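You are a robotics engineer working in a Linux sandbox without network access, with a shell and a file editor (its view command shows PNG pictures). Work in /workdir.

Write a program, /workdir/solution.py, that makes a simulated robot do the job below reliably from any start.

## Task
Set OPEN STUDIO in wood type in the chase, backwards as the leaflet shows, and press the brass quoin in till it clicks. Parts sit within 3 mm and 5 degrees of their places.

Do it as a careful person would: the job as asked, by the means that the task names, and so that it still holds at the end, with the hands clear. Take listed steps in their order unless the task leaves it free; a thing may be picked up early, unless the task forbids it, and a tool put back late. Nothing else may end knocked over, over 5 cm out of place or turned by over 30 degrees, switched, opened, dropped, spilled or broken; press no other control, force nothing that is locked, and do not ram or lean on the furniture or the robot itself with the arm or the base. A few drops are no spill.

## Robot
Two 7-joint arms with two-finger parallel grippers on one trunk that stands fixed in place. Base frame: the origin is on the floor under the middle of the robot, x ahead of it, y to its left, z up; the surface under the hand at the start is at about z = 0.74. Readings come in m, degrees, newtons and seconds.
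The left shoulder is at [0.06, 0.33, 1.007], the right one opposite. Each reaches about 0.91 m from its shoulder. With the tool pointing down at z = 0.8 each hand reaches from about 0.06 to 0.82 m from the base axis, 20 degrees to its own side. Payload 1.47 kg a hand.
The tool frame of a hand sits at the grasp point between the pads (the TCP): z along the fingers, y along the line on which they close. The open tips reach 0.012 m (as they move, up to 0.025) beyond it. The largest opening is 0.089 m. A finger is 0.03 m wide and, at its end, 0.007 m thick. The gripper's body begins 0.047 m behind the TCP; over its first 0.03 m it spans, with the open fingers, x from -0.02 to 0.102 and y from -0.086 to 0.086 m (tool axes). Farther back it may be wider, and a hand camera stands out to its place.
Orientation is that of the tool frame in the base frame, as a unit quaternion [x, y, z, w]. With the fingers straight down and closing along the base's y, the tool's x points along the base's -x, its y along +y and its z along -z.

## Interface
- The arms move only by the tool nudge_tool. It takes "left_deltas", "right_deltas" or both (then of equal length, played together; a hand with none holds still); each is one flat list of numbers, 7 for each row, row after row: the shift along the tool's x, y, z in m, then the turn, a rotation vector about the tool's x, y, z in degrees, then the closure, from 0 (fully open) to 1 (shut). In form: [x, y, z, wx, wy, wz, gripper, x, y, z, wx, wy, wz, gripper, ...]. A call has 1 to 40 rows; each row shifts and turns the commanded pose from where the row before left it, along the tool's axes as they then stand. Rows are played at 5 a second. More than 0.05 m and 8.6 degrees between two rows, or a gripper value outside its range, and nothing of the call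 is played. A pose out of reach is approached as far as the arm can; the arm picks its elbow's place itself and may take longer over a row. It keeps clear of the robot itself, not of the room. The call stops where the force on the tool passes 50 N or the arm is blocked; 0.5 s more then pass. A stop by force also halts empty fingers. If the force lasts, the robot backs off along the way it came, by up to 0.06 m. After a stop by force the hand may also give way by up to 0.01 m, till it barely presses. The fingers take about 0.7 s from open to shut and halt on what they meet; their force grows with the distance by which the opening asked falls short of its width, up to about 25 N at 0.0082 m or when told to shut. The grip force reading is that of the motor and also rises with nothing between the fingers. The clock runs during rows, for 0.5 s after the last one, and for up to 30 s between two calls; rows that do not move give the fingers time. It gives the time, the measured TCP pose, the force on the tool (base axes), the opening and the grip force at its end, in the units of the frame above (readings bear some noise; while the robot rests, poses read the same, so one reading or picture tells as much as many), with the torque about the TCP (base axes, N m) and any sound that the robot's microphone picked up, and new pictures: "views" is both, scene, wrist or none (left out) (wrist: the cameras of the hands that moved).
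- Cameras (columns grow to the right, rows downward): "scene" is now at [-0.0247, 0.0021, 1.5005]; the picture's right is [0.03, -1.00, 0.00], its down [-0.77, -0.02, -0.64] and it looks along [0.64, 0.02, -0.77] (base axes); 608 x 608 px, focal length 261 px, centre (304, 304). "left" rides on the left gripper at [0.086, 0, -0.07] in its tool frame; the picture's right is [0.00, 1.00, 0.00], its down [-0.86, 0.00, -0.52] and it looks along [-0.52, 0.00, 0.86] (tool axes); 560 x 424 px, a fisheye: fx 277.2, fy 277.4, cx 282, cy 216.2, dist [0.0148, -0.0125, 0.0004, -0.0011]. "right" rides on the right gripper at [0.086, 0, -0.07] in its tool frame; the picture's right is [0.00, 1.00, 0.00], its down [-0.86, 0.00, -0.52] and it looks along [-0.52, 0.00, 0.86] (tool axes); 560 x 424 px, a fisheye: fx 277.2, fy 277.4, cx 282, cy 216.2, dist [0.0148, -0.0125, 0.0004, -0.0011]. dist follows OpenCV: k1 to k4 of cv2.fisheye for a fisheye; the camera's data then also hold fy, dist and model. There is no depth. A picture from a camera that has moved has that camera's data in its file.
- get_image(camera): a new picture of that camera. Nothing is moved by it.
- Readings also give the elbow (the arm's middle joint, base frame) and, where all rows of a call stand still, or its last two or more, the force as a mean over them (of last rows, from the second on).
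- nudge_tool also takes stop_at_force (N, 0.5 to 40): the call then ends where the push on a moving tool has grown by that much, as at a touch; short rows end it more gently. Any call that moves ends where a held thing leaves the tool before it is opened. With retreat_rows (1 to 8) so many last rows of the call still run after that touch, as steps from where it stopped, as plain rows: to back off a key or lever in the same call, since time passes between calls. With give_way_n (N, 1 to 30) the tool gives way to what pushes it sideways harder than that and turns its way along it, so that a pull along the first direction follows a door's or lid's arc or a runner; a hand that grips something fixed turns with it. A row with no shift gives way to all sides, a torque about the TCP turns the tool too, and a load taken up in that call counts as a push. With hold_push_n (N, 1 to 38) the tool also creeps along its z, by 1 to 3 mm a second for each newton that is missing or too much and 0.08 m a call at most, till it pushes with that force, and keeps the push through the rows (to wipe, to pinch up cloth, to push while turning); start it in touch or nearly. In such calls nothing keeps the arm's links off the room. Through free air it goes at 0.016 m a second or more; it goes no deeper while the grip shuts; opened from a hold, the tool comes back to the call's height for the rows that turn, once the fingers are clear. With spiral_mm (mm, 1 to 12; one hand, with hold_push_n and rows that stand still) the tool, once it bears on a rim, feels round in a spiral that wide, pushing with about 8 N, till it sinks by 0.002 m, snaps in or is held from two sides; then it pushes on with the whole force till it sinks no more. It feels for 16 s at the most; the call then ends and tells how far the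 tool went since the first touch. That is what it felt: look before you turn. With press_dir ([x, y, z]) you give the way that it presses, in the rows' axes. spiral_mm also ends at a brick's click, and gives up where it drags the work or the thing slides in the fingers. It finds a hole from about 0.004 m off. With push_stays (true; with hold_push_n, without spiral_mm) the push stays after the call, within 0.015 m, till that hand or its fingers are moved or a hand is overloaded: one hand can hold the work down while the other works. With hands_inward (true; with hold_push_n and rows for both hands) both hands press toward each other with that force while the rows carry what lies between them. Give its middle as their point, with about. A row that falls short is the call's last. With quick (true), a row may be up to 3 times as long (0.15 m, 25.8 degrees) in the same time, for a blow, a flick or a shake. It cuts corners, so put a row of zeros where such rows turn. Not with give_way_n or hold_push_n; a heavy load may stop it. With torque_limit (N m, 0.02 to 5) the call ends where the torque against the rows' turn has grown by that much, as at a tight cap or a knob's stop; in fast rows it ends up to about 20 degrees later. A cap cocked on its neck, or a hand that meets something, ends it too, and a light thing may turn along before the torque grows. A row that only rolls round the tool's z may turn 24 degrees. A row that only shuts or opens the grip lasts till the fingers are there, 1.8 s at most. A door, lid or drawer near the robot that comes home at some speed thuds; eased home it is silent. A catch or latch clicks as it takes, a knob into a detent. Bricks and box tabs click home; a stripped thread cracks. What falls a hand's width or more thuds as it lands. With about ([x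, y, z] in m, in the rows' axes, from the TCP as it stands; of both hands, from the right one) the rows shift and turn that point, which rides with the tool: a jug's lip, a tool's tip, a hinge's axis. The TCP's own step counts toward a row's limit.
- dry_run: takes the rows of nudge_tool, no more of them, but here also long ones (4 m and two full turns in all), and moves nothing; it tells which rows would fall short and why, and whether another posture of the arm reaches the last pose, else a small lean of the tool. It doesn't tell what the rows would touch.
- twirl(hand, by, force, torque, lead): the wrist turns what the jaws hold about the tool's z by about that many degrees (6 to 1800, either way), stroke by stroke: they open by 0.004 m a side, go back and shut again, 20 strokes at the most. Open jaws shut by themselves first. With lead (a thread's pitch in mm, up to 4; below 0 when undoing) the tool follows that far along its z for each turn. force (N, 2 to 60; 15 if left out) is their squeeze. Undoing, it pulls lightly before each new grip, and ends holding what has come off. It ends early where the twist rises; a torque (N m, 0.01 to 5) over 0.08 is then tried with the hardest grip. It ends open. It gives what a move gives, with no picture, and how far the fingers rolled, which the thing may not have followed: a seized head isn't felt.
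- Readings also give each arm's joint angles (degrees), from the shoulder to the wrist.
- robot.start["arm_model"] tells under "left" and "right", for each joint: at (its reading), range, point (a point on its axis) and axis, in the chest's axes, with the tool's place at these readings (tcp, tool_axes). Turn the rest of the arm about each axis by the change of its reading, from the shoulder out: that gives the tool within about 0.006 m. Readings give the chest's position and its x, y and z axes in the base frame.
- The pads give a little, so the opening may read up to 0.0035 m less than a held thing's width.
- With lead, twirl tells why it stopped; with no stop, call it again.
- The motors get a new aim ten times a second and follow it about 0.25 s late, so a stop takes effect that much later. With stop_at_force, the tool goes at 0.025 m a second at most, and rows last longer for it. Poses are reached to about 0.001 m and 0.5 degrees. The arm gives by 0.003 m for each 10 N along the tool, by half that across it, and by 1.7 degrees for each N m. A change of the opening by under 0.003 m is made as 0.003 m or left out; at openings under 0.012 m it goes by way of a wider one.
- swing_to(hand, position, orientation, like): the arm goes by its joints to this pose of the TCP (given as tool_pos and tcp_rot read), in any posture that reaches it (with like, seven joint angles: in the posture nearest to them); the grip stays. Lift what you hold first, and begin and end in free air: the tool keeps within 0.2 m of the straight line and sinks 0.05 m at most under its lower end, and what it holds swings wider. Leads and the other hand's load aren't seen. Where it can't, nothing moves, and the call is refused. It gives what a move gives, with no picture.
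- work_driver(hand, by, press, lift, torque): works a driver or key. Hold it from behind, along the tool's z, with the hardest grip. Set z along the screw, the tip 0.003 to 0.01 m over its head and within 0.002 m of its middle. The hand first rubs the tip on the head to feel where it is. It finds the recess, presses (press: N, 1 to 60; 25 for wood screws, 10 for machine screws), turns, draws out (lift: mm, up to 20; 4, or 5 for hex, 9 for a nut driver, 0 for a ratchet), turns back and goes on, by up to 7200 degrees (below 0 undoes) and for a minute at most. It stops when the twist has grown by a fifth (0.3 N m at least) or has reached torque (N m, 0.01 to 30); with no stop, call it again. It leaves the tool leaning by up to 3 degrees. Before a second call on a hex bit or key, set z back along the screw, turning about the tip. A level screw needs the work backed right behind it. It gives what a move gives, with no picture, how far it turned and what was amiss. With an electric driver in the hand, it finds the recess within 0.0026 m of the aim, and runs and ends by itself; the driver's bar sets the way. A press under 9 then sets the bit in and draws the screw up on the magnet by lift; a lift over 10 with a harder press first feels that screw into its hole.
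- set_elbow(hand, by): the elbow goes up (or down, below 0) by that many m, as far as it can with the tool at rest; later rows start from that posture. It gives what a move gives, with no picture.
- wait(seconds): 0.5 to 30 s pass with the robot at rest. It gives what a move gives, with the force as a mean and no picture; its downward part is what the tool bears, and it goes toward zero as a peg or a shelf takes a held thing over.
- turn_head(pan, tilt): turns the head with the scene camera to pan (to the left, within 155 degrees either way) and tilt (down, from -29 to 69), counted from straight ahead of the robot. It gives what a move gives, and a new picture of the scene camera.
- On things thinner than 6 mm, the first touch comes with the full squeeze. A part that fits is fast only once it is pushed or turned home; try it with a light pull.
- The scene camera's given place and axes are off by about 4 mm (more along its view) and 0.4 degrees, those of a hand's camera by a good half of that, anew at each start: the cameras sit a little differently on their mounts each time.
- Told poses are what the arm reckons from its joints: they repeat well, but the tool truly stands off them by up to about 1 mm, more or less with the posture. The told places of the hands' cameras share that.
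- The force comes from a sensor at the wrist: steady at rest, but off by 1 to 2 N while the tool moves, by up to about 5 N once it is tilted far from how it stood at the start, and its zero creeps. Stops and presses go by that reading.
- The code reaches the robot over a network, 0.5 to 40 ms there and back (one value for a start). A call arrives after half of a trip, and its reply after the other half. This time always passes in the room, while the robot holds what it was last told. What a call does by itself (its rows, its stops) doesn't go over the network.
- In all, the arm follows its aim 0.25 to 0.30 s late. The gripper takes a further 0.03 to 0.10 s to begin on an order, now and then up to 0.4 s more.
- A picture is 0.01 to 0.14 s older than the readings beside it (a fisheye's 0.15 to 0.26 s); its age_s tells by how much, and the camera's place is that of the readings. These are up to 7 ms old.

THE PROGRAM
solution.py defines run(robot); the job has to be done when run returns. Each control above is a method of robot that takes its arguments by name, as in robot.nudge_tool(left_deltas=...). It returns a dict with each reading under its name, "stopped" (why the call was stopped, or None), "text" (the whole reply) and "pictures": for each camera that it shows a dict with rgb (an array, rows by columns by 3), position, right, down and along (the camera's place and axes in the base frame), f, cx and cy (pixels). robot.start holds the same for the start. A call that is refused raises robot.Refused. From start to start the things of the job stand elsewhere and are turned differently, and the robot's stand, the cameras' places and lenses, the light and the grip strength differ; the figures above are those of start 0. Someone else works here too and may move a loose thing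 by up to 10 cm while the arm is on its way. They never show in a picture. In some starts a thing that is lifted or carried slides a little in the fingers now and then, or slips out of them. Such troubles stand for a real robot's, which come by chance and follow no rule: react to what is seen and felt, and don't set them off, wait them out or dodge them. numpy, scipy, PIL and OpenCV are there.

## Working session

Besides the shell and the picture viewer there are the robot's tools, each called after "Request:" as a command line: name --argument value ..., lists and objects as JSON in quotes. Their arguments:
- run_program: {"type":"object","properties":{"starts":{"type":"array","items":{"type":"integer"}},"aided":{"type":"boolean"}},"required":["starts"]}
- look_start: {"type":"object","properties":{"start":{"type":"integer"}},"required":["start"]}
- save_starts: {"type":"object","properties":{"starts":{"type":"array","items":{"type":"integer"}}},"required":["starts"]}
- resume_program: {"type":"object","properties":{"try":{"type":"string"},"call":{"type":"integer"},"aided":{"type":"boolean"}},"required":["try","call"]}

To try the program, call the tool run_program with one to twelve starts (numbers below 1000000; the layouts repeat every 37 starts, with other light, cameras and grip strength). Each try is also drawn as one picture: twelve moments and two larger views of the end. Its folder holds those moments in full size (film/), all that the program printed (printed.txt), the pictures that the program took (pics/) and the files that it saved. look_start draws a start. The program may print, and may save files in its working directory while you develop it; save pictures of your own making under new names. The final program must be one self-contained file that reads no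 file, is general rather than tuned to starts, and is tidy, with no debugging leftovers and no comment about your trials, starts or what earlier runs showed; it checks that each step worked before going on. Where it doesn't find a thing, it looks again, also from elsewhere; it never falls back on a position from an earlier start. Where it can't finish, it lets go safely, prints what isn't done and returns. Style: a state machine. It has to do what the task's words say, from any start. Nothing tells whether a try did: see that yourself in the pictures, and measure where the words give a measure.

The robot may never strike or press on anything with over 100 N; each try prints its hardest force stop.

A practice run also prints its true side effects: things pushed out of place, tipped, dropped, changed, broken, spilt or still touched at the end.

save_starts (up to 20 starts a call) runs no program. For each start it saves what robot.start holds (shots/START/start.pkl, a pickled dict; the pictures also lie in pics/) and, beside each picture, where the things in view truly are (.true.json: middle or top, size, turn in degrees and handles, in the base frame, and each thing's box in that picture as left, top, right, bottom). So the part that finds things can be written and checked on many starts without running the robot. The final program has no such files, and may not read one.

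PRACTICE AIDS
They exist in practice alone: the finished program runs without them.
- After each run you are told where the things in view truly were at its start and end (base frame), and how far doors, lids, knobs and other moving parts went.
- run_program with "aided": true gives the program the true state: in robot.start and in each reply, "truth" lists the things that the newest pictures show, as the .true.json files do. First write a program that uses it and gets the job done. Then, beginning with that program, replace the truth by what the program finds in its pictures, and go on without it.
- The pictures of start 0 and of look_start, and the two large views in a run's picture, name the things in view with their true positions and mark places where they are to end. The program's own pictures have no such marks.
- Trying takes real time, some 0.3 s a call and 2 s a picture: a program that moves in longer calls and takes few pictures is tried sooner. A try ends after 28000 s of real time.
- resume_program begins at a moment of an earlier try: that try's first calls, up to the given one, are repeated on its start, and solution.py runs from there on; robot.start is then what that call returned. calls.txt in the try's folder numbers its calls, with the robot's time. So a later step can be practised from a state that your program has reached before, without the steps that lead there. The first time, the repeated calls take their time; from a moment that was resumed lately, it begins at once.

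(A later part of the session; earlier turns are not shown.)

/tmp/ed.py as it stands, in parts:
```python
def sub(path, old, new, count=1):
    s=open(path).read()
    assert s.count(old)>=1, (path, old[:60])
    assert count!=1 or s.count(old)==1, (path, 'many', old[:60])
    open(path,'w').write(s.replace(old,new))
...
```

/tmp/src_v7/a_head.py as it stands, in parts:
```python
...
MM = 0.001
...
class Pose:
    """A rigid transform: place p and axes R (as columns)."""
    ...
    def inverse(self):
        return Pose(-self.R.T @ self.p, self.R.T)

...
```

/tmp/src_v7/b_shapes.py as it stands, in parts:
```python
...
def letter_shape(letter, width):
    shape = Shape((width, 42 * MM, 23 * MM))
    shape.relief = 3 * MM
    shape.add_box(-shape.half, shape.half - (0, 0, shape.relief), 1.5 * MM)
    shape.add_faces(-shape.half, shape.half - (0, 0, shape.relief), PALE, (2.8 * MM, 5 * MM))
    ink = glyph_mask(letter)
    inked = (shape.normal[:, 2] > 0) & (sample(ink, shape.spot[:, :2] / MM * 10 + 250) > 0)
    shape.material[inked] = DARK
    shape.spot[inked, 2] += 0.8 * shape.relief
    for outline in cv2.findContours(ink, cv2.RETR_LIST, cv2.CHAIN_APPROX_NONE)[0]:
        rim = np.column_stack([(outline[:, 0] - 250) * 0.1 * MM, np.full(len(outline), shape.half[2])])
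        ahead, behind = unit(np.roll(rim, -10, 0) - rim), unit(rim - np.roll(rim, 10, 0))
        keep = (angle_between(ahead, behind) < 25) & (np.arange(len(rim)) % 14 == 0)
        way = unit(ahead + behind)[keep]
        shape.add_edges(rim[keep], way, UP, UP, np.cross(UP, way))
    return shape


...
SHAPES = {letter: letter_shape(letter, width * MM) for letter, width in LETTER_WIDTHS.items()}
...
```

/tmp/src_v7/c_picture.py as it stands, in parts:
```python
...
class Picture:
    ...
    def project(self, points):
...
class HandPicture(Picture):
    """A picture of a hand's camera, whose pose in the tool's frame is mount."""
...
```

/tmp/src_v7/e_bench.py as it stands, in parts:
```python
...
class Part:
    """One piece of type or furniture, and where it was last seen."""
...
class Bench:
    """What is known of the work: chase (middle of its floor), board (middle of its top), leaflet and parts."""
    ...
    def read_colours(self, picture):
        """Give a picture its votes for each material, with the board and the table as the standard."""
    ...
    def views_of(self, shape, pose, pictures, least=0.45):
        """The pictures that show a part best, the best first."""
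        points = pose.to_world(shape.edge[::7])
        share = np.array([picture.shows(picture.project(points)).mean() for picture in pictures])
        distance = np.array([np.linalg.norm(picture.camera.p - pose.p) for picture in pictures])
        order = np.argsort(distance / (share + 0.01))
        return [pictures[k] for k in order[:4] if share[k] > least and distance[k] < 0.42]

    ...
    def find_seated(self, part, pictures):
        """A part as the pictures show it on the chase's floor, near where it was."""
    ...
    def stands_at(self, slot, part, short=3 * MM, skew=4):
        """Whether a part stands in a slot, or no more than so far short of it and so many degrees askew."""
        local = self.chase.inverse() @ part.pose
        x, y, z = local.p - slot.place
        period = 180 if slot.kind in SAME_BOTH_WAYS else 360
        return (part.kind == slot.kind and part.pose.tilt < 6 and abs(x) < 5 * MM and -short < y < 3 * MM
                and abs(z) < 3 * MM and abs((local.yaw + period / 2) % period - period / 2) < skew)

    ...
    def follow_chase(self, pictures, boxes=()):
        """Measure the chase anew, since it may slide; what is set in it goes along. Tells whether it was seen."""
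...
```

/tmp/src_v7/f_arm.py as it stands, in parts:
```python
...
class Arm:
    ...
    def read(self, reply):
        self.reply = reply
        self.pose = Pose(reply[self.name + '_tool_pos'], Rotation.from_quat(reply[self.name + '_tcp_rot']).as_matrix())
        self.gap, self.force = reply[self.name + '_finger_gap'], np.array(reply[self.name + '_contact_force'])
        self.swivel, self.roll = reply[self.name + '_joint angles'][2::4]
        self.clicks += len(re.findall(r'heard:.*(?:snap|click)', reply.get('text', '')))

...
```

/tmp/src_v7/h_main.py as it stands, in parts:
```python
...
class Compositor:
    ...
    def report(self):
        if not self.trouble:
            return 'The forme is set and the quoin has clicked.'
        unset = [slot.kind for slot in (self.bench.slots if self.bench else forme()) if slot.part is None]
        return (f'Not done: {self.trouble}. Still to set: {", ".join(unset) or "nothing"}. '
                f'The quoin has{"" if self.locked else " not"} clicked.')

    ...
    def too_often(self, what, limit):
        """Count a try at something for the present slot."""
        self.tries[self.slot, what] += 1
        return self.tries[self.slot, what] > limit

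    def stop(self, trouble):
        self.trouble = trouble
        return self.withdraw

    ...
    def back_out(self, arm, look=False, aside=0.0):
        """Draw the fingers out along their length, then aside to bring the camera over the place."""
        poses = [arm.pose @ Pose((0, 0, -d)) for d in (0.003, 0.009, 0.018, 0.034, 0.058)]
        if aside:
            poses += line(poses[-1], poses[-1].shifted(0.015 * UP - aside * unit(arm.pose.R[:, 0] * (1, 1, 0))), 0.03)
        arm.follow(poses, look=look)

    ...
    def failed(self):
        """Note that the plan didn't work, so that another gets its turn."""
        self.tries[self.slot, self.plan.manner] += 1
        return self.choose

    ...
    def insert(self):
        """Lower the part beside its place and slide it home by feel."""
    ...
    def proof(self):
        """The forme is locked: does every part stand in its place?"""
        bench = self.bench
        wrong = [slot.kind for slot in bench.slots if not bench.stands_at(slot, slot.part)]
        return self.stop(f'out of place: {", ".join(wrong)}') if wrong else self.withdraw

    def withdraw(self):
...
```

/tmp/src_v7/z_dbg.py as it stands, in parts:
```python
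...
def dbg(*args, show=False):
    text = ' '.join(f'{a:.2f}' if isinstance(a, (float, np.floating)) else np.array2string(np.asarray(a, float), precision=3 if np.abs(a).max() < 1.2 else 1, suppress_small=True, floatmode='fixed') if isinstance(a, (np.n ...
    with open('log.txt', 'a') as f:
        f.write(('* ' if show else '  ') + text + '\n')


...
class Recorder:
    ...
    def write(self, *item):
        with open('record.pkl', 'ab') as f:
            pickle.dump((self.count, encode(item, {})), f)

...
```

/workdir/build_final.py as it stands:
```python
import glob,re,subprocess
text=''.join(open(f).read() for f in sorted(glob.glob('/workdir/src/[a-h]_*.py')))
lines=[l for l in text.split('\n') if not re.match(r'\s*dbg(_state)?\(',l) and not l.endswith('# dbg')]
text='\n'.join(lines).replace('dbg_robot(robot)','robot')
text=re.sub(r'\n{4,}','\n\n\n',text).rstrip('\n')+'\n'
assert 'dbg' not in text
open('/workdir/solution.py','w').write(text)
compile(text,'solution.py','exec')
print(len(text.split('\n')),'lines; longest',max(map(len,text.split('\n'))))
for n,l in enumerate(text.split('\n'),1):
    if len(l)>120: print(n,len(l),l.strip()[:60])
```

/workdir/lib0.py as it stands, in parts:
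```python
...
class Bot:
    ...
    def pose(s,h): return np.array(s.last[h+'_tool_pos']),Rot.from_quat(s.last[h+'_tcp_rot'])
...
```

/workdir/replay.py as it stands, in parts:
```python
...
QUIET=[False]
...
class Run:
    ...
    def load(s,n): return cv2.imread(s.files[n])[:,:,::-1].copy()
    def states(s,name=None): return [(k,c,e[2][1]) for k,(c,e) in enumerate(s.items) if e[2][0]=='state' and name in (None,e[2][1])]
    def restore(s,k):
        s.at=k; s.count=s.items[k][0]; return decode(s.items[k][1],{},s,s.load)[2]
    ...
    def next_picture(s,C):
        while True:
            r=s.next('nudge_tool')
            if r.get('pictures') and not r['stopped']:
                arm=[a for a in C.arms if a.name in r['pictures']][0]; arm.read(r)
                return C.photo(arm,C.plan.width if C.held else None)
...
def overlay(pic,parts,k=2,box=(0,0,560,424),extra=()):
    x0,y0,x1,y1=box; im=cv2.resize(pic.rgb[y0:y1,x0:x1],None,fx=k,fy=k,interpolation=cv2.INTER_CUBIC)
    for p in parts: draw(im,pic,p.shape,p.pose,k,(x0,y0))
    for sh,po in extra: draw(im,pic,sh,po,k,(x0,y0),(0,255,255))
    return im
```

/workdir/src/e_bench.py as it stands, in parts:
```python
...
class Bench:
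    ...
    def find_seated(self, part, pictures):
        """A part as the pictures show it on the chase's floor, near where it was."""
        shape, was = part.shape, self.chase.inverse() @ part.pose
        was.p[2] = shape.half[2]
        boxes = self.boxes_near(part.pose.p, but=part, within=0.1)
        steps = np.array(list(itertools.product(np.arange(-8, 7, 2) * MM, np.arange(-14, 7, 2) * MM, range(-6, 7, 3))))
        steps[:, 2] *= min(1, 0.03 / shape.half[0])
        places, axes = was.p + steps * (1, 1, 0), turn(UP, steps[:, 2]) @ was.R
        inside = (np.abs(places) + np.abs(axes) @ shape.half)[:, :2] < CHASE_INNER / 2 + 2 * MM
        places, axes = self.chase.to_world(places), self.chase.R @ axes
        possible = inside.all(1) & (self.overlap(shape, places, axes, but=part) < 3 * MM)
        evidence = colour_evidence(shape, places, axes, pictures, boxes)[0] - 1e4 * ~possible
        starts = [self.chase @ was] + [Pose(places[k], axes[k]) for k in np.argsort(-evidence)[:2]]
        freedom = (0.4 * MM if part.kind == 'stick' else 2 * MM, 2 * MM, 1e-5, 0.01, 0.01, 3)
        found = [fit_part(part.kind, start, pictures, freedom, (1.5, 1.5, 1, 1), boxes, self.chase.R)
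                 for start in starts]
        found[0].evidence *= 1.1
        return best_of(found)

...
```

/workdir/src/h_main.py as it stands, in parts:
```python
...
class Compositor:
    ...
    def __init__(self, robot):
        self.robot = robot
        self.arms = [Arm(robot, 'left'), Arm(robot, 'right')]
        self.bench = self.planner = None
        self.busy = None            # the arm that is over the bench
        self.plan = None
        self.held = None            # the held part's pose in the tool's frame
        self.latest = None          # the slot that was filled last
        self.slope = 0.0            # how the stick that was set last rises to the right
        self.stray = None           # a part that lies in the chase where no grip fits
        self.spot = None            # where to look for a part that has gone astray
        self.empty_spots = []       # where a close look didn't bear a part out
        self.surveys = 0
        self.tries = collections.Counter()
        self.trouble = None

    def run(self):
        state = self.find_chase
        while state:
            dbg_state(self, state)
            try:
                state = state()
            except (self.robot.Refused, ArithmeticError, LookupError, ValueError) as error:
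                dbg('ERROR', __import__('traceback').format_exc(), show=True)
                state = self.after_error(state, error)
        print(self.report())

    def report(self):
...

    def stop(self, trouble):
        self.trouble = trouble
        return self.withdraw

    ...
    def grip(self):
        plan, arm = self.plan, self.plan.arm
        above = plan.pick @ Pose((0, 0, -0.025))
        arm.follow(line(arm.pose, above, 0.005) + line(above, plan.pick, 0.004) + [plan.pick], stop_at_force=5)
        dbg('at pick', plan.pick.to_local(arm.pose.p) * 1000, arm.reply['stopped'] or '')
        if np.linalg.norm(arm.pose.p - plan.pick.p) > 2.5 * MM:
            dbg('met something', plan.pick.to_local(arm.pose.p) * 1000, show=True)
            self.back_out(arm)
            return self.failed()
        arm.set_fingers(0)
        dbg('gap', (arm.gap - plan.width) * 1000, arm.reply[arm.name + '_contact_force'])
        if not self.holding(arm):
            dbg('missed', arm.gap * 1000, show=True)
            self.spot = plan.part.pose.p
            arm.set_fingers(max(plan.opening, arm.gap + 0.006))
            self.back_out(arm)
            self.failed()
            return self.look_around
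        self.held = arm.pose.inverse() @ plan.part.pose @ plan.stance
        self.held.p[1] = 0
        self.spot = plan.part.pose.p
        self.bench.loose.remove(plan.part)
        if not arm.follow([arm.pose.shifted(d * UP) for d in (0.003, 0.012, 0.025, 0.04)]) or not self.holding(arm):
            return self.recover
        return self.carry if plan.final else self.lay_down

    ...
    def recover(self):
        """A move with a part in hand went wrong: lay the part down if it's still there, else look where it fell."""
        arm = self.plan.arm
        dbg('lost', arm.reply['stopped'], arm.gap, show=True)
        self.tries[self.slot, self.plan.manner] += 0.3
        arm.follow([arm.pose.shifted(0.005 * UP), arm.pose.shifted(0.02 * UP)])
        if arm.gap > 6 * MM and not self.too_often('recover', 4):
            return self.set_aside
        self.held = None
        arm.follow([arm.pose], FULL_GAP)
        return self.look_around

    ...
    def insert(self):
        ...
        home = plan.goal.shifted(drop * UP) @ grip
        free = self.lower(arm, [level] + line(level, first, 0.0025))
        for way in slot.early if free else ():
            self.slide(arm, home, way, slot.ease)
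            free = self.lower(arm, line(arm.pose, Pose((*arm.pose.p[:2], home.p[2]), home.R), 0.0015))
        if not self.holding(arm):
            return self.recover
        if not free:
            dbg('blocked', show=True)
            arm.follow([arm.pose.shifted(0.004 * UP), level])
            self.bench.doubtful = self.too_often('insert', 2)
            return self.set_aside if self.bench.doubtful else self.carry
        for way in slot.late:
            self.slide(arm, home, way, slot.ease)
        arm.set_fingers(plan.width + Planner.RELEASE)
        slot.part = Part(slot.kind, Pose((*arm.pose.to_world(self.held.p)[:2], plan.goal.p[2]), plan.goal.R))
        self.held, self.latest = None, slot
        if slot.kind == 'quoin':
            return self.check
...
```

```bash
cd /workdir && pkill -f seat.py; cat > /tmp/seat.py <<'E'
import sys; sys.path.insert(0,'/workdir')
from replay import *
import multiprocessing as mp, time
cv2.setNumThreads(1)
QUIET[0]=True
VAR=sys.argv[1]
KINDS=sys.argv[2].split(',')
def job(name):
    R=Run(name); out=[]
    for k,c,_ in R.states('check'):
        try:
            C=R.restore(k); b=C.bench
            if not any(p.kind in KINDS for p in b.in_forme): continue
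            for p in b.in_forme+b.loose: p.shape=SHAPES[p.kind]
            pic=R.next_picture(C)
            if not b.follow_chase([pic]): continue
            for n,s in enumerate(b.slots):
                if s.part and s.kind in KINDS:
                    views=b.views_of(s.part.shape,s.part.pose,[pic])
                    if not views: continue
                    p=b.find_seated(s.part,views)
                    l=b.chase.inverse()@p.pose
                    out.append((name,c,n,s.kind,s is C.latest,*((l.p-s.place)[:2]*1000),(l.yaw+90)%180-90,p.colour,p.edges,p.confirmed,p.belied,b.stands_at(s,p)))
        except End: break
    return out
if __name__=='__main__':
    names=[f.split('/')[-2] for f in sorted(glob.glob('/workdir/runs/01[5-9]_*/record.pkl')+glob.glob('/workdir/runs/02[01]_*/record.pkl'))]
    if len(sys.argv)>3:
        t=time.time(); print(job(names[-1]),time.time()-t); sys.exit()
    with mp.get_context('spawn').Pool(2) as P: res=sum(P.map(job,names,1),[])
    pickle.dump(res,open(f'/tmp/seat_{VAR}.pkl','wb'))
    print(len(res),'fits')
    for kind in KINDS:
        r=[x for x in res if x[3]==kind]
        print(kind,len(r),'colour p1/p10/p50',np.percentile([x[8] for x in r],[1,10,50]),'edges',np.percentile([x[9] for x in r],[1,10,50]),'unconf',sum(not x[10] for x in r),'belied',sum(x[11] for x in r),'off',sum(not x[12] for x in r))
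    for x in res:
        if not x[12] or x[11]: print(*x[:5],np.array(x[5:10]),*x[10:])
E
time timeout 200 python3 /tmp/seat.py old I one | cut -c1-900
```

```text
[('021_start85', 281, 11, 'I', True, np.float64(-3.021051841717949), np.float64(-0.9974201095854889), np.float64(0.16312471109532112), np.float64(0.47839273909280433), 0.8297113448679705, True, np.False_, np.True_), ('021_start85', 308, 11, 'I', False, np.float64(-0.9520684858534758), np.float64(-1.8228602076037042), np.float64(0.12657006595475195), np.float64(0.6724275846780898), 0.8763634370440831, True, np.False_, np.True_), ('021_start85', 413, 11, 'I', False, np.float64(-0.37948121226925174), np.float64(-0.5907310286534899), np.float64(0.1526111612934642), np.float64(0.692460695808932), 0.7305472241912598, True, np.False_, np.True_), ('021_start85', 438, 11, 'I', False, np.float64(-0.7131614360196061), np.float64(-0.2895053347089609), np.float64(-0.04526402499705284), np.float64(0.5447522791503717), 0.7156206218071146, True, np.False_, np.True_), ('021_start85', 444, 11, 'I', False,
real	0m38.563s
user	0m35.207s
sys	0m3.032s
```

```bash
cd /workdir && cat > /tmp/seat_x.py <<'E'
import sys; sys.path.insert(0,'/workdir')
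from replay import *
import multiprocessing as mp, time
cv2.setNumThreads(1)
QUIET[0]=True
pp=lambda p:(p.p,p.R)
def job(name):
    R=Run(name); out=[]
    for k,c,_ in R.states('check'):
        try:
            C=R.restore(k); b=C.bench
            pic=R.next_picture(C)
            arm=[a for a in C.arms if np.allclose(a.pose.p,pic.tool.p)][0]
            data=dict(arm.reply['pictures'][arm.name])
            out.append(dict(name=name,call=c,chase=pp(b.chase),board=pp(b.board),latest=b.slots.index(C.latest),
              slots=[s.part and pp(s.part.pose) for s in b.slots],loose=[(p.kind,pp(p.pose)) for p in b.loose],data=data,tool=pp(pic.tool),mount=pp(pic.mount),gap=arm.gap))
        except End: break
    pickle.dump(out,open(f'/tmp/seatx/{name}.pkl','wb'))
if __name__=='__main__':
    os.makedirs('/tmp/seatx',exist_ok=True)
    names=[f.split('/')[-2] for f in sorted(glob.glob('/workdir/runs/01[5-9]_*/record.pkl')+glob.glob('/workdir/runs/02[01]_*/record.pkl'))]
    with mp.get_context('spawn').Pool(2) as P: P.map(job,names,1)
    print('done')
E
time python3 /tmp/seat_x.py; ls /tmp/seatx | wc -l
```

```text
done
32
real	8m40.714s
user	15m53.112s
sys	0m51.489s
```

```bash
cd /workdir && cat > /tmp/seat_e.py <<'E'
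import sys; sys.path.insert(0,'/workdir')
from replay import *
import multiprocessing as mp, time
cv2.setNumThreads(1)
QUIET[0]=True
VAR=sys.argv[1]; KINDS=sys.argv[2].split(',') if sys.argv[2]!='all' else list(SHAPES)
def job(f):
    out=[]
    for d in pickle.load(open(f,'rb')):
        b=Bench(Pose(*d['chase']),Pose(*d['board']))
        for s,p in zip(b.slots,d['slots']): s.part=p and Part(s.kind,Pose(*p))
        if not any(p.kind in KINDS for p in b.in_forme): continue
        b.loose=[Part(k,Pose(*p)) for k,p in d['loose']]
        pic=HandPicture(d['data'],Pose(*d['tool']),d['gap'],Pose(*d['mount'])); b.read_colours(pic)
        if not b.follow_chase([pic]): continue
        for n,s in enumerate(b.slots):
            if s.part and s.kind in KINDS:
                views=b.views_of(s.part.shape,s.part.pose,[pic])
                if not views: continue
                p=b.find_seated(s.part,views)
                l=b.chase.inverse()@p.pose
                out.append((d['name'],d['call'],n,s.kind,n==d['latest'],*((l.p-s.place)[:2]*1000),(l.yaw+90)%180-90,p.colour,p.edges,bool(p.confirmed),bool(p.belied),bool(b.stands_at(s,p))))
    return out
if __name__=='__main__':
    with mp.get_context('spawn').Pool(2) as P: res=sum(P.map(job,sorted(glob.glob('/tmp/seatx/*.pkl')),1),[])
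    pickle.dump(res,open(f'/tmp/seat_{VAR}.pkl','wb'))
    print(len(res),'fits')
    for kind in KINDS:
        r=[x for x in res if x[3]==kind]
        print(kind,len(r),'colour p1/p10/p50',np.percentile([x[8] for x in r],[1,10,50]),'edges',np.percentile([x[9] for x in r],[1,10,50]),'unconf',sum(not x[10] for x in r),'belied',sum(x[11] for x in r),'off',sum(not x[12] for x in r))
    for x in res:
        if not x[12] or x[11]: print(*x[:5],np.array(x[5:10]),*x[10:])
E
time timeout 570 python3 /tmp/seat_e.py old all
```

```text
real	9m30.020s
user	0m0.534s
sys	0m0.184s
multiprocessing/resource_tracker.py:479: UserWarning: resource_tracker: There appear to be 6 leaked semaphore objects to clean up at shutdown: {'/mp-di8uolpf', '/mp-mklbqs8t', '/mp-26fetmtr', '/mp-758ams17', '/mp-iweamrw9', '/mp-pbt9a7cn'}
  warnings.warn(
```

```bash
cd /workdir && pkill -f seat_e; pkill -f multiprocessing; time timeout 500 python3 /tmp/seat_e.py oldI I
```

```text
152 fits
I 152 colour p1/p10/p50 [0.11 0.24 0.41] edges [0.37 0.6  0.74] unconf 5 belied 3 off 5
017_start48 417 11 I True [ -1.37 -13.77   0.14   0.13   0.82] True False False
017_start48 547 11 I False [-2.38 -0.37 -7.48  0.27  0.33] False True False
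018_start50 423 11 I False [-0.73 -3.13  0.12  0.42  0.78] True False False
019_start53 426 11 I False [-2.17 -0.18  1.02  0.18  0.4 ] False True True
019_start53 539 11 I False [-2.94 -0.14 -7.15  0.03  0.26] False True False
020_start37 350 11 I False [-0.16 -4.35  0.12  0.44  0.62] True False False
real	0m29.584s
user	0m52.455s
sys	0m3.074s
```

```bash
cd /workdir && cat /tmp/ed.py && python3 - <<'E'
import sys; sys.path.insert(0,'/tmp')
s=open('/workdir/src/b_shapes.py').read()
old="PALE, (2.8 * MM, 5 * MM))"
assert s.count(old)==1
open('/workdir/src/b_shapes.py','w').write(s.replace(old,"PALE, (min(2.8 * MM, width / 7), 5 * MM))"))
E
timeout 500 python3 /tmp/seat_e.py gridI I; python3 /tmp/r24.py | grep -E "==|forme I"
```

```text
def sub(path, old, new, count=1):
    s=open(path).read()
    assert s.count(old)>=1, (path, old[:60])
    assert count!=1 or s.count(old)==1, (path, 'many', old[:60])
    open(path,'w').write(s.replace(old,new))
def between(path, a, b, new):
    s=open(path).read(); i=s.index(a); j=s.index(b,i) if b else len(s)
    open(path,'w').write(s[:i]+new+s[j:])
A,B,C,D,E,F,G,H,Z=['/workdir/src/'+n+'.py' for n in 'a_head b_shapes c_picture d_fit e_bench f_arm g_plan h_main z_dbg'.split()]
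152 fits
I 152 colour p1/p10/p50 [0.25 0.39 0.57] edges [0.55 0.61 0.74] unconf 2 belied 0 off 4
016_start79 317 11 I True [-0.34 -8.14  0.31  0.29  0.61] True False False
017_start48 417 11 I True [ -1.36 -13.8    0.18   0.4    0.82] True False False
018_start50 423 11 I False [-0.73 -3.13  0.12  0.63  0.78] True False False
020_start37 350 11 I False [-0.16 -4.37  0.01  0.46  0.62] True False False
== 340 True
  forme I [-0.09  0.  ] 0.04 0.60 0.81
== 370 True
  forme I [-0.46 -0.22] -0.04 0.32 0.83
== 384 True
  forme I [-0.29 -0.04] 0.03 0.39 0.83
== 390 True
  forme I [-0.4  -0.19] 0.25 0.38 0.85
```

```bash
cd /workdir && cat > /tmp/seat_v.py <<'E'
import sys; sys.path.insert(0,'/workdir')
from replay import *
QUIET[0]=True
ims=[]
for a in sys.argv[1:]:
    name,call,n=a.split(':'); call=int(call); n=int(n)
    d=[d for d in pickle.load(open(f'/tmp/seatx/{name}.pkl','rb')) if d['call']==call][0]
    b=Bench(Pose(*d['chase']),Pose(*d['board']))
    for s,p in zip(b.slots,d['slots']): s.part=p and Part(s.kind,Pose(*p))
    b.loose=[Part(k,Pose(*p)) for k,p in d['loose']]
    pic=HandPicture(d['data'],Pose(*d['tool']),d['gap'],Pose(*d['mount'])); b.read_colours(pic); b.follow_chase([pic])
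    s=b.slots[n]
    ob=best_of
    def bo(parts):
        parts=list(parts)
        for p in parts:
            l=b.chase.inverse()@p.pose; print('   ',a,(l.p-s.place)[:2]*1000,'%.1f c %.2f e %.2f ev %.0f merit %.0f'%((l.yaw+90)%180-90,p.colour,p.edges,p.evidence,p.merit))
        return ob(parts)
    best_of=bo; p=b.find_seated(s.part,[pic]); best_of=ob
    u,v=pic.project(p.pose.p).astype(int); u=np.clip(u,70,490); v=np.clip(v,70,354)
    ims.append(overlay(pic,[p],4,(u-70,v-70,u+70,v+70)))
cv2.imwrite('/tmp/o.png',np.hstack(ims)[:,:,::-1])
E
python3 /tmp/seat_v.py 016_start79:317:11 020_start37:350:11 018_start50:423:11
```

```text
(no output)
```

View /tmp/o.png

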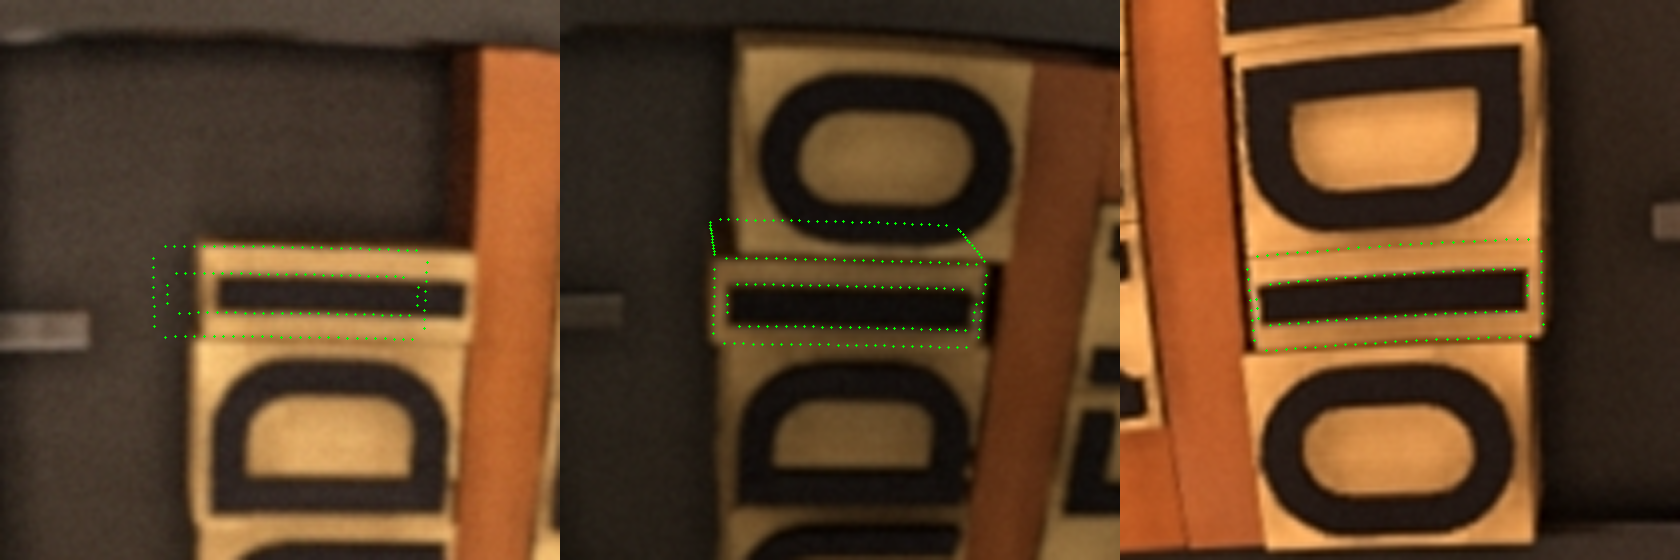

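```bash
cd /workdir && sed -i 's/best_of=bo; p=b.find_seated(s.part,\[pic\]); best_of=ob/import replay; print("prior",(b.chase.to_local(s.part.pose.p)-s.place)*1000); replay.best_of=bo; p=b.find_seated(s.part,[pic]); replay.best_of=ob/' /tmp/seat_v.py && python3 /tmp/seat_v.py 016_start79:317:11; python3 -c "
import pickle
print([x for x in pickle.load(open('/tmp/seat_oldI.pkl','rb')) if x[0]=='016_start79'][0])"
```

```text
prior [ 1.86  0.   -0.  ]
    016_start79:317:11 [ 1.87 -1.11] 1.1 c 0.27 e 0.11 ev 222 merit 3
    016_start79:317:11 [-0.34 -8.14] 0.3 c 0.29 e 0.61 ev 212 merit 79
    016_start79:317:11 [ -0.32 -13.76] 0.4 c 0.19 e 0.49 ev 135 merit 32
('016_start79', 317, 11, 'I', True, np.float64(-0.3501029274540282), np.float64(-0.8092365302471254), np.float64(0.06181556053856241), np.float64(0.22604460109193003), 0.8334476707935816, True, False, True)
```

```bash
cd /workdir && python3 - <<'E'
import sys; sys.path.insert(0,'/tmp')
from ed import *
sub(E,"""        starts = [self.chase @ was] + [Pose(places[k], axes[k]) for k in np.argsort(-evidence)[:2]]
""","""        nearby = np.argmax(evidence - 1e4 * (np.abs(steps[:, :2]).max(1) > 3 * MM))
        starts = [self.chase @ was] + [Pose(places[k], axes[k]) for k in {nearby, *np.argsort(-evidence)[:2]}]
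""")
sub(H,"""        return self.stop(f'out of place: {", ".join(wrong)}') if wrong else self.withdraw
""","""        if wrong and not self.too_often('proof', 1):
            self.spot = bench.chase.p
            return self.look_around
        return self.stop(f'out of place: {", ".join(wrong)}') if wrong else self.withdraw
""")
E
timeout 500 python3 /tmp/seat_e.py gridI I; python3 /tmp/r24.py | grep -E "==|forme I"; (python3 /tmp/seat_e.py new all > /tmp/seat_new.txt 2>&1 &) ; sed -n 290,345p src/h_main.py
```

```text
152 fits
I 152 colour p1/p10/p50 [0.25 0.4  0.57] edges [0.55 0.61 0.75] unconf 2 belied 0 off 3
017_start48 417 11 I True [ -1.36 -13.8    0.18   0.4    0.82] True False False
018_start50 423 11 I False [-0.73 -3.13  0.12  0.63  0.78] True False False
020_start37 350 11 I False [-0.16 -4.37  0.01  0.46  0.62] True False False
== 340 True
  forme I [-0.09  0.  ] 0.04 0.60 0.81
== 370 True
  forme I [-0.46 -0.22] -0.04 0.32 0.83
== 384 True
  forme I [-0.29 -0.04] 0.03 0.39 0.83
== 390 True
  forme I [-0.4  -0.19] 0.25 0.38 0.85
        if self.plan is None:
            return self.look_again(f'there is no way to take the {slot.kind}')
        dbg('plan', self.plan.part.kind, self.plan.arm.name, self.plan.cost, self.plan.part.pose.p, 'tool', tool_angles(self.plan.pick.R), 'tip', self.plan.grip.to_world((0, 0, tip_reach(self.plan.width))) * 1000, '' if self.plan.final else 'rest', show=True)
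        return self.approach

    def best_plan(self, plans):
        """The cheapest plan that the arm can follow. What has failed costs more, and so does one more stage."""
        def price(plan):
            return (plan.cost + 0.3 * (plan.arm is not self.busy) + 2 * self.tries[self.slot, plan.manner]
                    + 2 * self.tries[self.slot, 'stage'] * (not plan.final)
                    + 6 * sum(np.linalg.norm(spot - plan.part.pose.p) < 0.02 for spot in self.empty_spots))
        return next((plan for plan in sorted(plans, key=price)[:12] if self.in_reach(plan)), None)

    def in_reach(self, plan):
        arm, down = plan.arm, plan.goal @ plan.grip
        lifted, above = plan.pick.shifted(0.04 * UP), down.shifted(0.03 * UP)
        self.make_way(arm)
        return arm.can_follow(self.way(arm, arm.pose, plan.hover) + [plan.pick]
                              + self.way(arm, lifted, above, loaded=True) + [down])

    # ---- states: taking a part

    def approach(self):
        """Hover over the part and look at it again; it may have been moved."""
        plan, bench = self.plan, self.bench
        if not self.travel(plan.arm, plan.hover, plan.opening, look=True):
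            dbg('stopped', plan.arm.reply['stopped'], show=True)
            return self.failed()
        picture = self.photo(plan.arm)
        before = plan.part
        part = bench.look_closer(before, picture)
        bench.forget_missing([picture])
        bench.discover([picture], within=0.26)
        if part is None:
            dbg('not there', show=True)
            self.spot = before.pose.p
            self.empty_spots.append(self.spot)
            return self.look_around
        if part.kind in SAME_BOTH_WAYS and part.pose.R[:, 1] @ before.pose.R[:, 1] < 0:
            part.pose = part.pose @ Pose((0, 0, 0), turn(UP, 180))
        plan.part = part
        moved = before.pose.inverse() @ part.pose
        dbg('seen', part.kind, moved.p * 1000, moved.yaw, part.pose.tilt, part.colour, part.edges)
        room = clearance(*stacked([plan.pick]), hand_boxes(plan.width, plan.opening),
                         self.planner.obstacles(part.pose.p, but=part))[0]
        if part.kind != before.kind or np.linalg.norm(moved.p) > 0.008 or np.trace(moved.R) < 2.97 or room < 0.3 * MM:
            return self.choose
        return self.grip

    def failed(self):
        """Note that the plan didn't work, so that another gets its turn."""
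        self.tries[self.slot, self.plan.manner] += 1
        return self.choose

    def grip(self):
        plan, arm = self.plan, self.plan.arm
```

```bash
cd /workdir && sleep 15 && python3 - <<'E'
import sys; sys.path.insert(0,'/tmp')
from ed import *
sub(H,"""        self.trouble = None

    def run""","""        self.mishaps = []
        self.trouble = None

    def run""")
sub(H,"""        print(self.report())
""","""        if self.mishaps:
            print(f'On the way: {"; ".join(self.mishaps)}.')
        print(self.report())
""")
sub(H,"""    def stop(self, trouble):
""","""    def note(self, mishap):
        \"\"\"Keep for the report what befell the part in work.\"\"\"
        self.mishaps.append(f'the {self.plan.part.kind} {mishap}')

    def stop(self, trouble):
""")
sub(H,"""            dbg('stopped', plan.arm.reply['stopped'], show=True)
""","""            dbg('stopped', plan.arm.reply['stopped'], show=True)
            self.note('was not reached')
""")
sub(H,"""            dbg('not there', show=True)
""","""            dbg('not there', show=True)
            self.note('was not where it had been seen')
""")
sub(H,"""            self.back_out(arm)
            return self.failed()
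""","""            self.note('could not be gripped, as the fingers met something')
            self.back_out(arm)
            return self.failed()
""")
sub(H,"""            dbg('missed', arm.gap * 1000, show=True)
""","""            dbg('missed', arm.gap * 1000, show=True)
            self.note('was missed')
""")
sub(H,"""        if arm.gap > 6 * MM and not self.too_often('recover', 4):
""","""        self.note('was held up on its way' if arm.gap > 6 * MM else 'slipped out of the fingers')
        if arm.gap > 6 * MM and not self.too_often('recover', 4):
""")
sub(H,"""            dbg('blocked', show=True)
""","""            dbg('blocked', show=True)
            self.note('caught on its way into the chase')
""")
E
sed -n 1,40p /tmp/det2.py; cat src/z_dbg.py | head -70
```

```text
import sys,time; sys.path.insert(0,'/workdir')
from replay import *
QUIET[0]=True
def kind(t):
    n=t['name']
    return n.split()[1].upper() if n.startswith('letter') else next((k for k in('spacer','stick','quoin') if k in n),None)
for n in sys.argv[1:]:
    R=Run(n); s=int(n.split('start')[1])%37
    T=json.load(open(f'shots/{s}/pics/000_scene.true.json'))['things']
    C=R.restore(R.states('choose')[0][0]); B=C.bench; B.loose=[]
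    t0=time.time(); B.discover(B.survey); out=[]; used=set(); errs=[]
    for t in T:
        k=kind(t)
        if not k: continue
        d=[np.linalg.norm((p.pose.p-t['centre'])[:2]) for p in B.loose]; j=int(np.argmin(d)); p=B.loose[j]
        if d[j]>.02: out.append(f'MISSING {k}'); continue
        used.add(j); errs.append(d[j])
        if p.kind!=k or abs(p.pose.tilt-t['tilt'])>6 or d[j]>.003: out.append(f"{k}/{t['tilt']}->{p.kind}/{p.pose.tilt:.0f} {d[j]*1000:.1f}")
    out+=[f'EXTRA {p.kind} {p.pose.p}' for j,p in enumerate(B.loose) if j not in used]
    print(n,'%.0fs'%(time.time()-t0),len(B.loose),'err %.1f'%(1000*max(errs)),'mincol %.2f minedge %.2f'%(min(p.colour for p in B.loose),min(p.edges for p in B.loose)),out,flush=True)


import pickle, os, time


def dbg(*args, show=False):
    text = ' '.join(f'{a:.2f}' if isinstance(a, (float, np.floating)) else np.array2string(np.asarray(a, float), precision=3 if np.abs(a).max() < 1.2 else 1, suppress_small=True, floatmode='fixed') if isinstance(a, (np.ndarray, list)) else str(a) for a in args)
    with open('log.txt', 'a') as f:
        f.write(('* ' if show else '  ') + text + '\n')


def encode(o, memo):
    if isinstance(o, (Recorder,)):
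        return ('@', 'robot')
    if isinstance(o, Shape):
        return ('@', 'shape', next(k for k, v in SHAPES.items() if v is o))
    if isinstance(o, np.random.Generator):
        return ('@', 'rng')
    if isinstance(o, (Pose, Part, Slot, Plan, Arm, Bench, Planner, Compositor, HandPicture)):
        if id(o) in memo:
            return ('@', 'ref', id(o))
        memo[id(o)] = o
        d = dict(o.__dict__)
        if isinstance(o, HandPicture):
            d = dict(args=o.args, standard=getattr(o, 'standard', None))
        return ('@', 'obj', id(o), type(o).__name__, encode(d, memo))
    if isinstance(o, dict):
        return ('@', type(o).__name__, [(encode(k, memo), encode(v, memo)) for k, v in o.items() if not (isinstance(k, str) and k == 'rgb')])
    if isinstance(o, (list, tuple)):
        return ('@', 'list' if isinstance(o, list) else 'tuple', [encode(v, memo) for v in o])
    if isinstance(o, np.ndarray):
        return ('@', 'array', o.tolist())
    if isinstance(o, np.generic):
        return o.item()
    return o


def decode(o, memo, robot, load):
    if not (isinstance(o, tuple) and o and o[0] == '@'):
        return o
    d = lambda v: decode(v, memo, robot, load)
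    tag = o[1]
    if tag == 'robot': return robot
    if tag == 'shape': return SHAPES[o[2]]
    if tag == 'rng': return np.random.default_rng(0)
    if tag == 'ref': return memo[o[2]]
    if tag == 'array': return np.array(o[2])
    if tag == 'list': return [d(v) for v in o[2]]
    if tag == 'tuple': return tuple(d(v) for v in o[2])
    if tag == 'obj':
        cls = globals()[o[3]]
        x = memo[o[2]] = cls.__new__(cls)
        fields = d(o[4])
        if cls is HandPicture:
            x.__init__(*fields['args'])
            if fields['standard'] is not None:
                x.take_standard(fields['standard'])
        else:
            x.__dict__.update(fields)
        return x
    r = {d(k): d(v) for k, v in o[2]}
    if 'file' in r:
        r['rgb'] = load(r['file'])
    return collections.Counter(r) if tag == 'Counter' else r


_init, _standard = HandPicture.__init__, HandPicture.take_standard
def _init2(self, *args):
    self.args = args
    _init(self, *args)
```

```bash
for i in $(seq 57); do pgrep -f "seat_e.py new" >/dev/null || break; sleep 10; done; cat /tmp/seat_new.txt
```

```text
(no output)
```

```bash
for i in $(seq 57); do pgrep -f "seat_e.p[y] new" >/dev/null || break; sleep 10; done; cat /tmp/seat_new.txt
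```

```text
4234 fits
O 580 colour p1/p10/p50 [0.29 0.42 0.58] edges [0.67 0.72 0.78] unconf 2 belied 2 off 9
P 467 colour p1/p10/p50 [0.39 0.5  0.59] edges [0.57 0.64 0.72] unconf 1 belied 1 off 9
E 440 colour p1/p10/p50 [0.33 0.43 0.52] edges [0.53 0.63 0.7 ] unconf 1 belied 1 off 3
N 398 colour p1/p10/p50 [0.22 0.38 0.51] edges [0.62 0.69 0.77] unconf 4 belied 1 off 8
S 234 colour p1/p10/p50 [0.33 0.39 0.59] edges [0.63 0.71 0.79] unconf 1 belied 1 off 3
T 240 colour p1/p10/p50 [0.4  0.57 0.72] edges [0.54 0.63 0.71] unconf 1 belied 0 off 2
U 235 colour p1/p10/p50 [0.43 0.54 0.69] edges [0.6  0.65 0.73] unconf 1 belied 0 off 1
D 204 colour p1/p10/p50 [0.31 0.49 0.6 ] edges [0.49 0.64 0.72] unconf 2 belied 1 off 27
I 152 colour p1/p10/p50 [0.25 0.4  0.57] edges [0.55 0.61 0.75] unconf 2 belied 0 off 3
spacer 801 colour p1/p10/p50 [0.82 0.92 0.98] edges [0.53 0.72 0.81] unconf 2 belied 2 off 0
stick 423 colour p1/p10/p50 [0.83 0.89 0.94] edges [0.6  0.69 0.78] unconf 0 belied 0 off 2
quoin 60 colour p1/p10/p50 [0.59 0.72 0.83] edges [0.43 0.51 0.88] unconf 2 belied 0 off 0
015_start12 71 2 P True [-0.56 -8.1   0.42  0.57  0.88] True False False
015_start12 113 4 N True [-2.15 -5.72 -0.4   0.56  0.82] True False False
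015_start12 238 10 D True [-0.5  -4.45  0.46  0.52  0.77] True False False
015_start42 281 10 D True [-2.38 -1.45  5.4   0.32  0.68] True False False
015_start42 287 10 D True [-2.5   0.44  5.31  0.29  0.49] True False False
015_start42 293 10 D True [-2.22 -1.5   5.56  0.32  0.67] True False False
015_start43 219 10 D True [-2.13 -1.6   4.22  0.52  0.79] True False False
015_start49 51 1 O True [ -1.34 -14.37   0.16   0.53   0.83] True False False
015_start56 51 1 O True [ -1.08 -12.13   0.11   0.52   0.78] True False False
015_start56 57 1 O True [-1.4  -3.58  0.78  0.47  0.8 ] True False False
015_start56 228 10 D True [-2.17 -1.57  4.16  0.51  0.84] True False False
016_start40 61 1 O True [-0.94 -3.75  0.2   0.55  0.83] True False False
016_start40 86 2 P True [-2.09 -1.41  4.61  0.54  0.81] True False False
016_start79 285 10 D True [-2.55 -1.46  4.08  0.55  0.72] True False False
016_start79 291 10 D True [-3.35 -1.42  4.39  0.55  0.69] True False False
016_start79 297 10 D True [-3.32 -1.25  5.01  0.59  0.69] True False False
016_start86 123 4 N True [-1.88 -6.88 -0.08  0.57  0.8 ] True False False
016_start86 129 4 N True [-1.97 -3.37  0.28  0.56  0.8 ] True False False
016_start86 265 10 D True [-1.84 -1.62  4.67  0.38  0.74] True False False
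016_start93 109 4 N True [-1.85 -8.61  2.68  0.51  0.68] True False False
016_start93 115 4 N True [-1.84 -4.62  2.12  0.51  0.72] True False False
016_start93 254 10 D True [-2.53 -1.91  4.56  0.51  0.73] True False False
017_start39 52 1 O True [-1.25 -3.97 -0.13  0.61  0.78] True False False
017_start39 224 7 S True [-1.51 -3.45 -0.16  0.43  0.73] True False False
017_start39 306 9 U True [-1.11 -8.16 -0.27  0.63  0.74] True False False
017_start40 104 2 P True [-3.72 -1.37  4.17  0.51  0.82] True False False
017_start40 110 2 P True [-3.74 -1.69  4.11  0.53  0.83] True False False
017_start40 351 10 D True [-2.32 -3.99  4.48  0.59  0.8 ] True False False
017_start40 357 10 D True [-2.55 -1.76  4.11  0.58  0.78] True False False
017_start41 74 2 P True [-2.7  -1.15  4.61  0.57  0.82] True False False
017_start41 104 3 E True [-1.53 -3.62  0.6   0.46  0.72] True False False
017_start41 229 8 T True [-2.1  -5.42 -0.27  0.68  0.87] True False False
017_start45 233 7 S True [-0.78 -3.44  0.98  0.66  0.79] True False False
017_start46 155 4 N True [-5.25 -1.26 -0.51  0.46  0.8 ] True False False
017_start46 161 4 N True [-5.08 -0.75 -0.87  0.48  0.79] True False False
017_start46 167 4 N True [-5.02 -0.01 -0.5   0.46  0.83] True False False
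017_start46 253 8 T True [-2.22 -3.18  0.4   0.65  0.85] True False False
017_start48 366 10 D True [-2.85 -1.62  4.58  0.51  0.76] True False False
017_start48 372 10 D True [-2.73 -1.67  4.52  0.57  0.77] True False False
017_start48 378 10 D True [-2.76 -1.61  4.32  0.52  0.75] True False False
017_start48 417 11 I True [ -1.36 -13.8    0.18   0.4    0.82] True False False
017_start48 465 12 O True [-1.14 -3.14 -0.61  0.65  0.8 ] True False False
018_start40 394 10 D True [-2.08 -1.78  4.45  0.41  0.83] True False False
018_start44 50 1 O True [ -1.11 -11.09   0.42   0.6    0.7 ] True False False
018_start44 76 2 P True [-4.31 -1.4   4.98  0.53  0.79] True False False
018_start44 82 2 P True [-4.32 -1.37  4.32  0.54  0.78] True False False
018_start44 88 2 P True [-4.41 -1.3   4.07  0.55  0.72] True False False
018_start44 124 3 E True [-0.81 -0.03  5.07  0.53  0.5 ] True False False
018_start45 314 10 D True [-2.12 -1.87  4.48  0.42  0.83] True False False
018_start50 155 3 E True [-1.75 -3.21 -0.4   0.5   0.84] True False False
018_start50 338 10 D True [ -0.64 -13.63  -1.13   0.56   0.77] True False False
018_start50 423 10 D False [-0.95 -3.26  0.24  0.64  0.76] True False False
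018_start50 423 11 I False [-0.73 -3.13  0.12  0.63  0.78] True False False
019_start41 480 12 O True [-1.2  -3.06 -0.24  0.68  0.78] True False False
019_start53 317 10 D True [-2.15 -3.16  3.44  0.61  0.74] True False False
019_start53 323 10 D True [-2.15 -1.79  4.43  0.57  0.72] True False False
019_start53 330 10 D True [-1.96 -3.    3.09  0.62  0.72] True False False
019_start53 426 0 spacer False [-0.93 -0.73 -0.06 -0.46  0.63] False True True
019_start53 426 1 O False [ 0.11 -0.47 -0.86 -0.58  0.12] False True True
019_start53 426 2 P False [-1.56 -0.33 -0.12  0.09  0.22] False True True
019_start53 426 3 E False [ 0.3  -0.25 -0.2  -0.33  0.31] False True True
019_start53 426 4 N False [-1.52 -0.11 -0.41 -0.19  0.29] False True True
019_start53 426 5 spacer False [-1.51  0.84  1.01 -0.43  0.41] False True True
019_start53 426 6 stick False [-14.34   0.67  -0.14   0.97   0.81] True False False
019_start53 426 7 S False [-1.45 -0.43 -0.34 -0.22  0.3 ] False True True
019_start53 426 10 D False [-3.91 -0.48  1.41  0.06  0.32] False True True
019_start53 426 12 O False [-2.39 -0.21 -0.35 -0.16  0.26] False True True
019_start53 426 13 stick False [-14.    -0.08   0.08   0.91   0.82] True False False
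020_start37 350 7 S False [-0.77 -1.97 -5.21  0.43  0.56] True False False
020_start37 350 11 I False [-0.16 -4.37  0.01  0.46  0.62] True False False
020_start53 381 12 O True [-0.77 -3.07 -1.01  0.67  0.76] True False False
021_start76 287 10 D True [-2.68 -1.98  4.67  0.51  0.73] True False False
021_start79 146 2 P True [-2.77 -1.96  4.23  0.67  0.72] True False False
021_start85 252 10 D True [-3.48 -2.27  5.78  0.52  0.76] True False False
021_start85 258 10 D True [-3.53 -2.17  5.48  0.53  0.79] True False False
021_start85 264 10 D True [-3.73 -2.    5.1   0.51  0.8 ] True False False
```

```bash
cd /workdir && L=$(ls -d runs/01[5-7]_* runs/021_* | xargs -n1 basename); A=$(echo "$L" | awk 'NR%2==1'); B=$(echo "$L" | awk 'NR%2==0'); (timeout 560 python3 /tmp/det2.py $A > /tmp/d1.txt 2>&1 &); timeout 560 python3 /tmp/det2.py $B > /tmp/d2.txt 2>&1; sleep 10; cat /tmp/d1.txt /tmp/d2.txt | cut -c1-200
```

```text
015_start12 24s 15 err 6.3 mincol 0.44 minedge 0.65 ['stick/6->stick/6 6.3']
015_start42 21s 15 err 1.3 mincol 0.44 minedge 0.70 []
015_start49 26s 15 err 1.6 mincol 0.48 minedge 0.55 []
016_start40 33s 15 err 1.7 mincol 0.40 minedge 0.68 []
016_start86 29s 15 err 1.2 mincol 0.46 minedge 0.67 []
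017_start39 31s 15 err 1.8 mincol 0.50 minedge 0.57 []
017_start41 25s 15 err 0.9 mincol 0.43 minedge 0.64 []
017_start46 30s 15 err 1.2 mincol 0.30 minedge 0.66 []
021_start76 28s 15 err 2.7 mincol 0.43 minedge 0.54 []
015_start19 23s 15 err 2.1 mincol 0.43 minedge 0.56 []
015_start43 24s 15 err 1.7 mincol 0.50 minedge 0.65 []
015_start56 25s 15 err 1.0 mincol 0.45 minedge 0.67 []
016_start79 26s 15 err 1.7 mincol 0.45 minedge 0.61 []
016_start93 29s 15 err 0.7 mincol 0.40 minedge 0.65 []
017_start40 36s 15 err 1.6 mincol 0.43 minedge 0.68 []
017_start45 26s 15 err 1.2 mincol 0.43 minedge 0.71 []
017_start48 26s 15 err 0.8 mincol 0.44 minedge 0.64 []
021_start79 24s 15 err 1.7 mincol 0.42 minedge 0.62 []
```

```bash
cd /workdir && python3 build_final.py && python3 /tmp/lint.py; grep -c dbg solution.py; md5sum solution.py; diff runs/022_start24/solution.py solution.py
```

```text
2194 lines; longest 120
never used __matmul__
attrs never read set()
0
be024f0dbfdaeaa5708439a46f71964d  solution.py
179c179
<     shape.add_faces(-shape.half, shape.half - (0, 0, shape.relief), PALE, (2.8 * MM, 5 * MM))
---
>     shape.add_faces(-shape.half, shape.half - (0, 0, shape.relief), PALE, (min(2.8 * MM, width / 7), 5 * MM))
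1030c1030,1031
<         starts = [self.chase @ was] + [Pose(places[k], axes[k]) for k in np.argsort(-evidence)[:2]]
---
>         nearby = np.argmax(evidence - 1e4 * (np.abs(steps[:, :2]).max(1) > 3 * MM))
>         starts = [self.chase @ was] + [Pose(places[k], axes[k]) for k in {nearby, *np.argsort(-evidence)[:2]}]
1602a1604
>         self.mishaps = []
1611a1614,1615
>         if self.mishaps:
>             print(f'On the way: {"; ".join(self.mishaps)}.')
1643a1648,1651
>     def note(self, mishap):
>         """Keep for the report what befell the part in work."""
>         self.mishaps.append(f'the {self.plan.part.kind} {mishap}')
> 
1884a1893
>             self.note('was not reached')
1891a1901
>             self.note('was not where it had been seen')
1914a1925
>             self.note('could not be gripped, as the fingers met something')
1918a1930
>             self.note('was missed')
1939a1952
>         self.note('was held up on its way' if arm.gap > 6 * MM else 'slipped out of the fingers')
2036a2050
>             self.note('caught on its way into the chase')
2162a2177,2179
>         if wrong and not self.too_often('proof', 1):
>             self.spot = bench.chase.p
>             return self.look_around
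```

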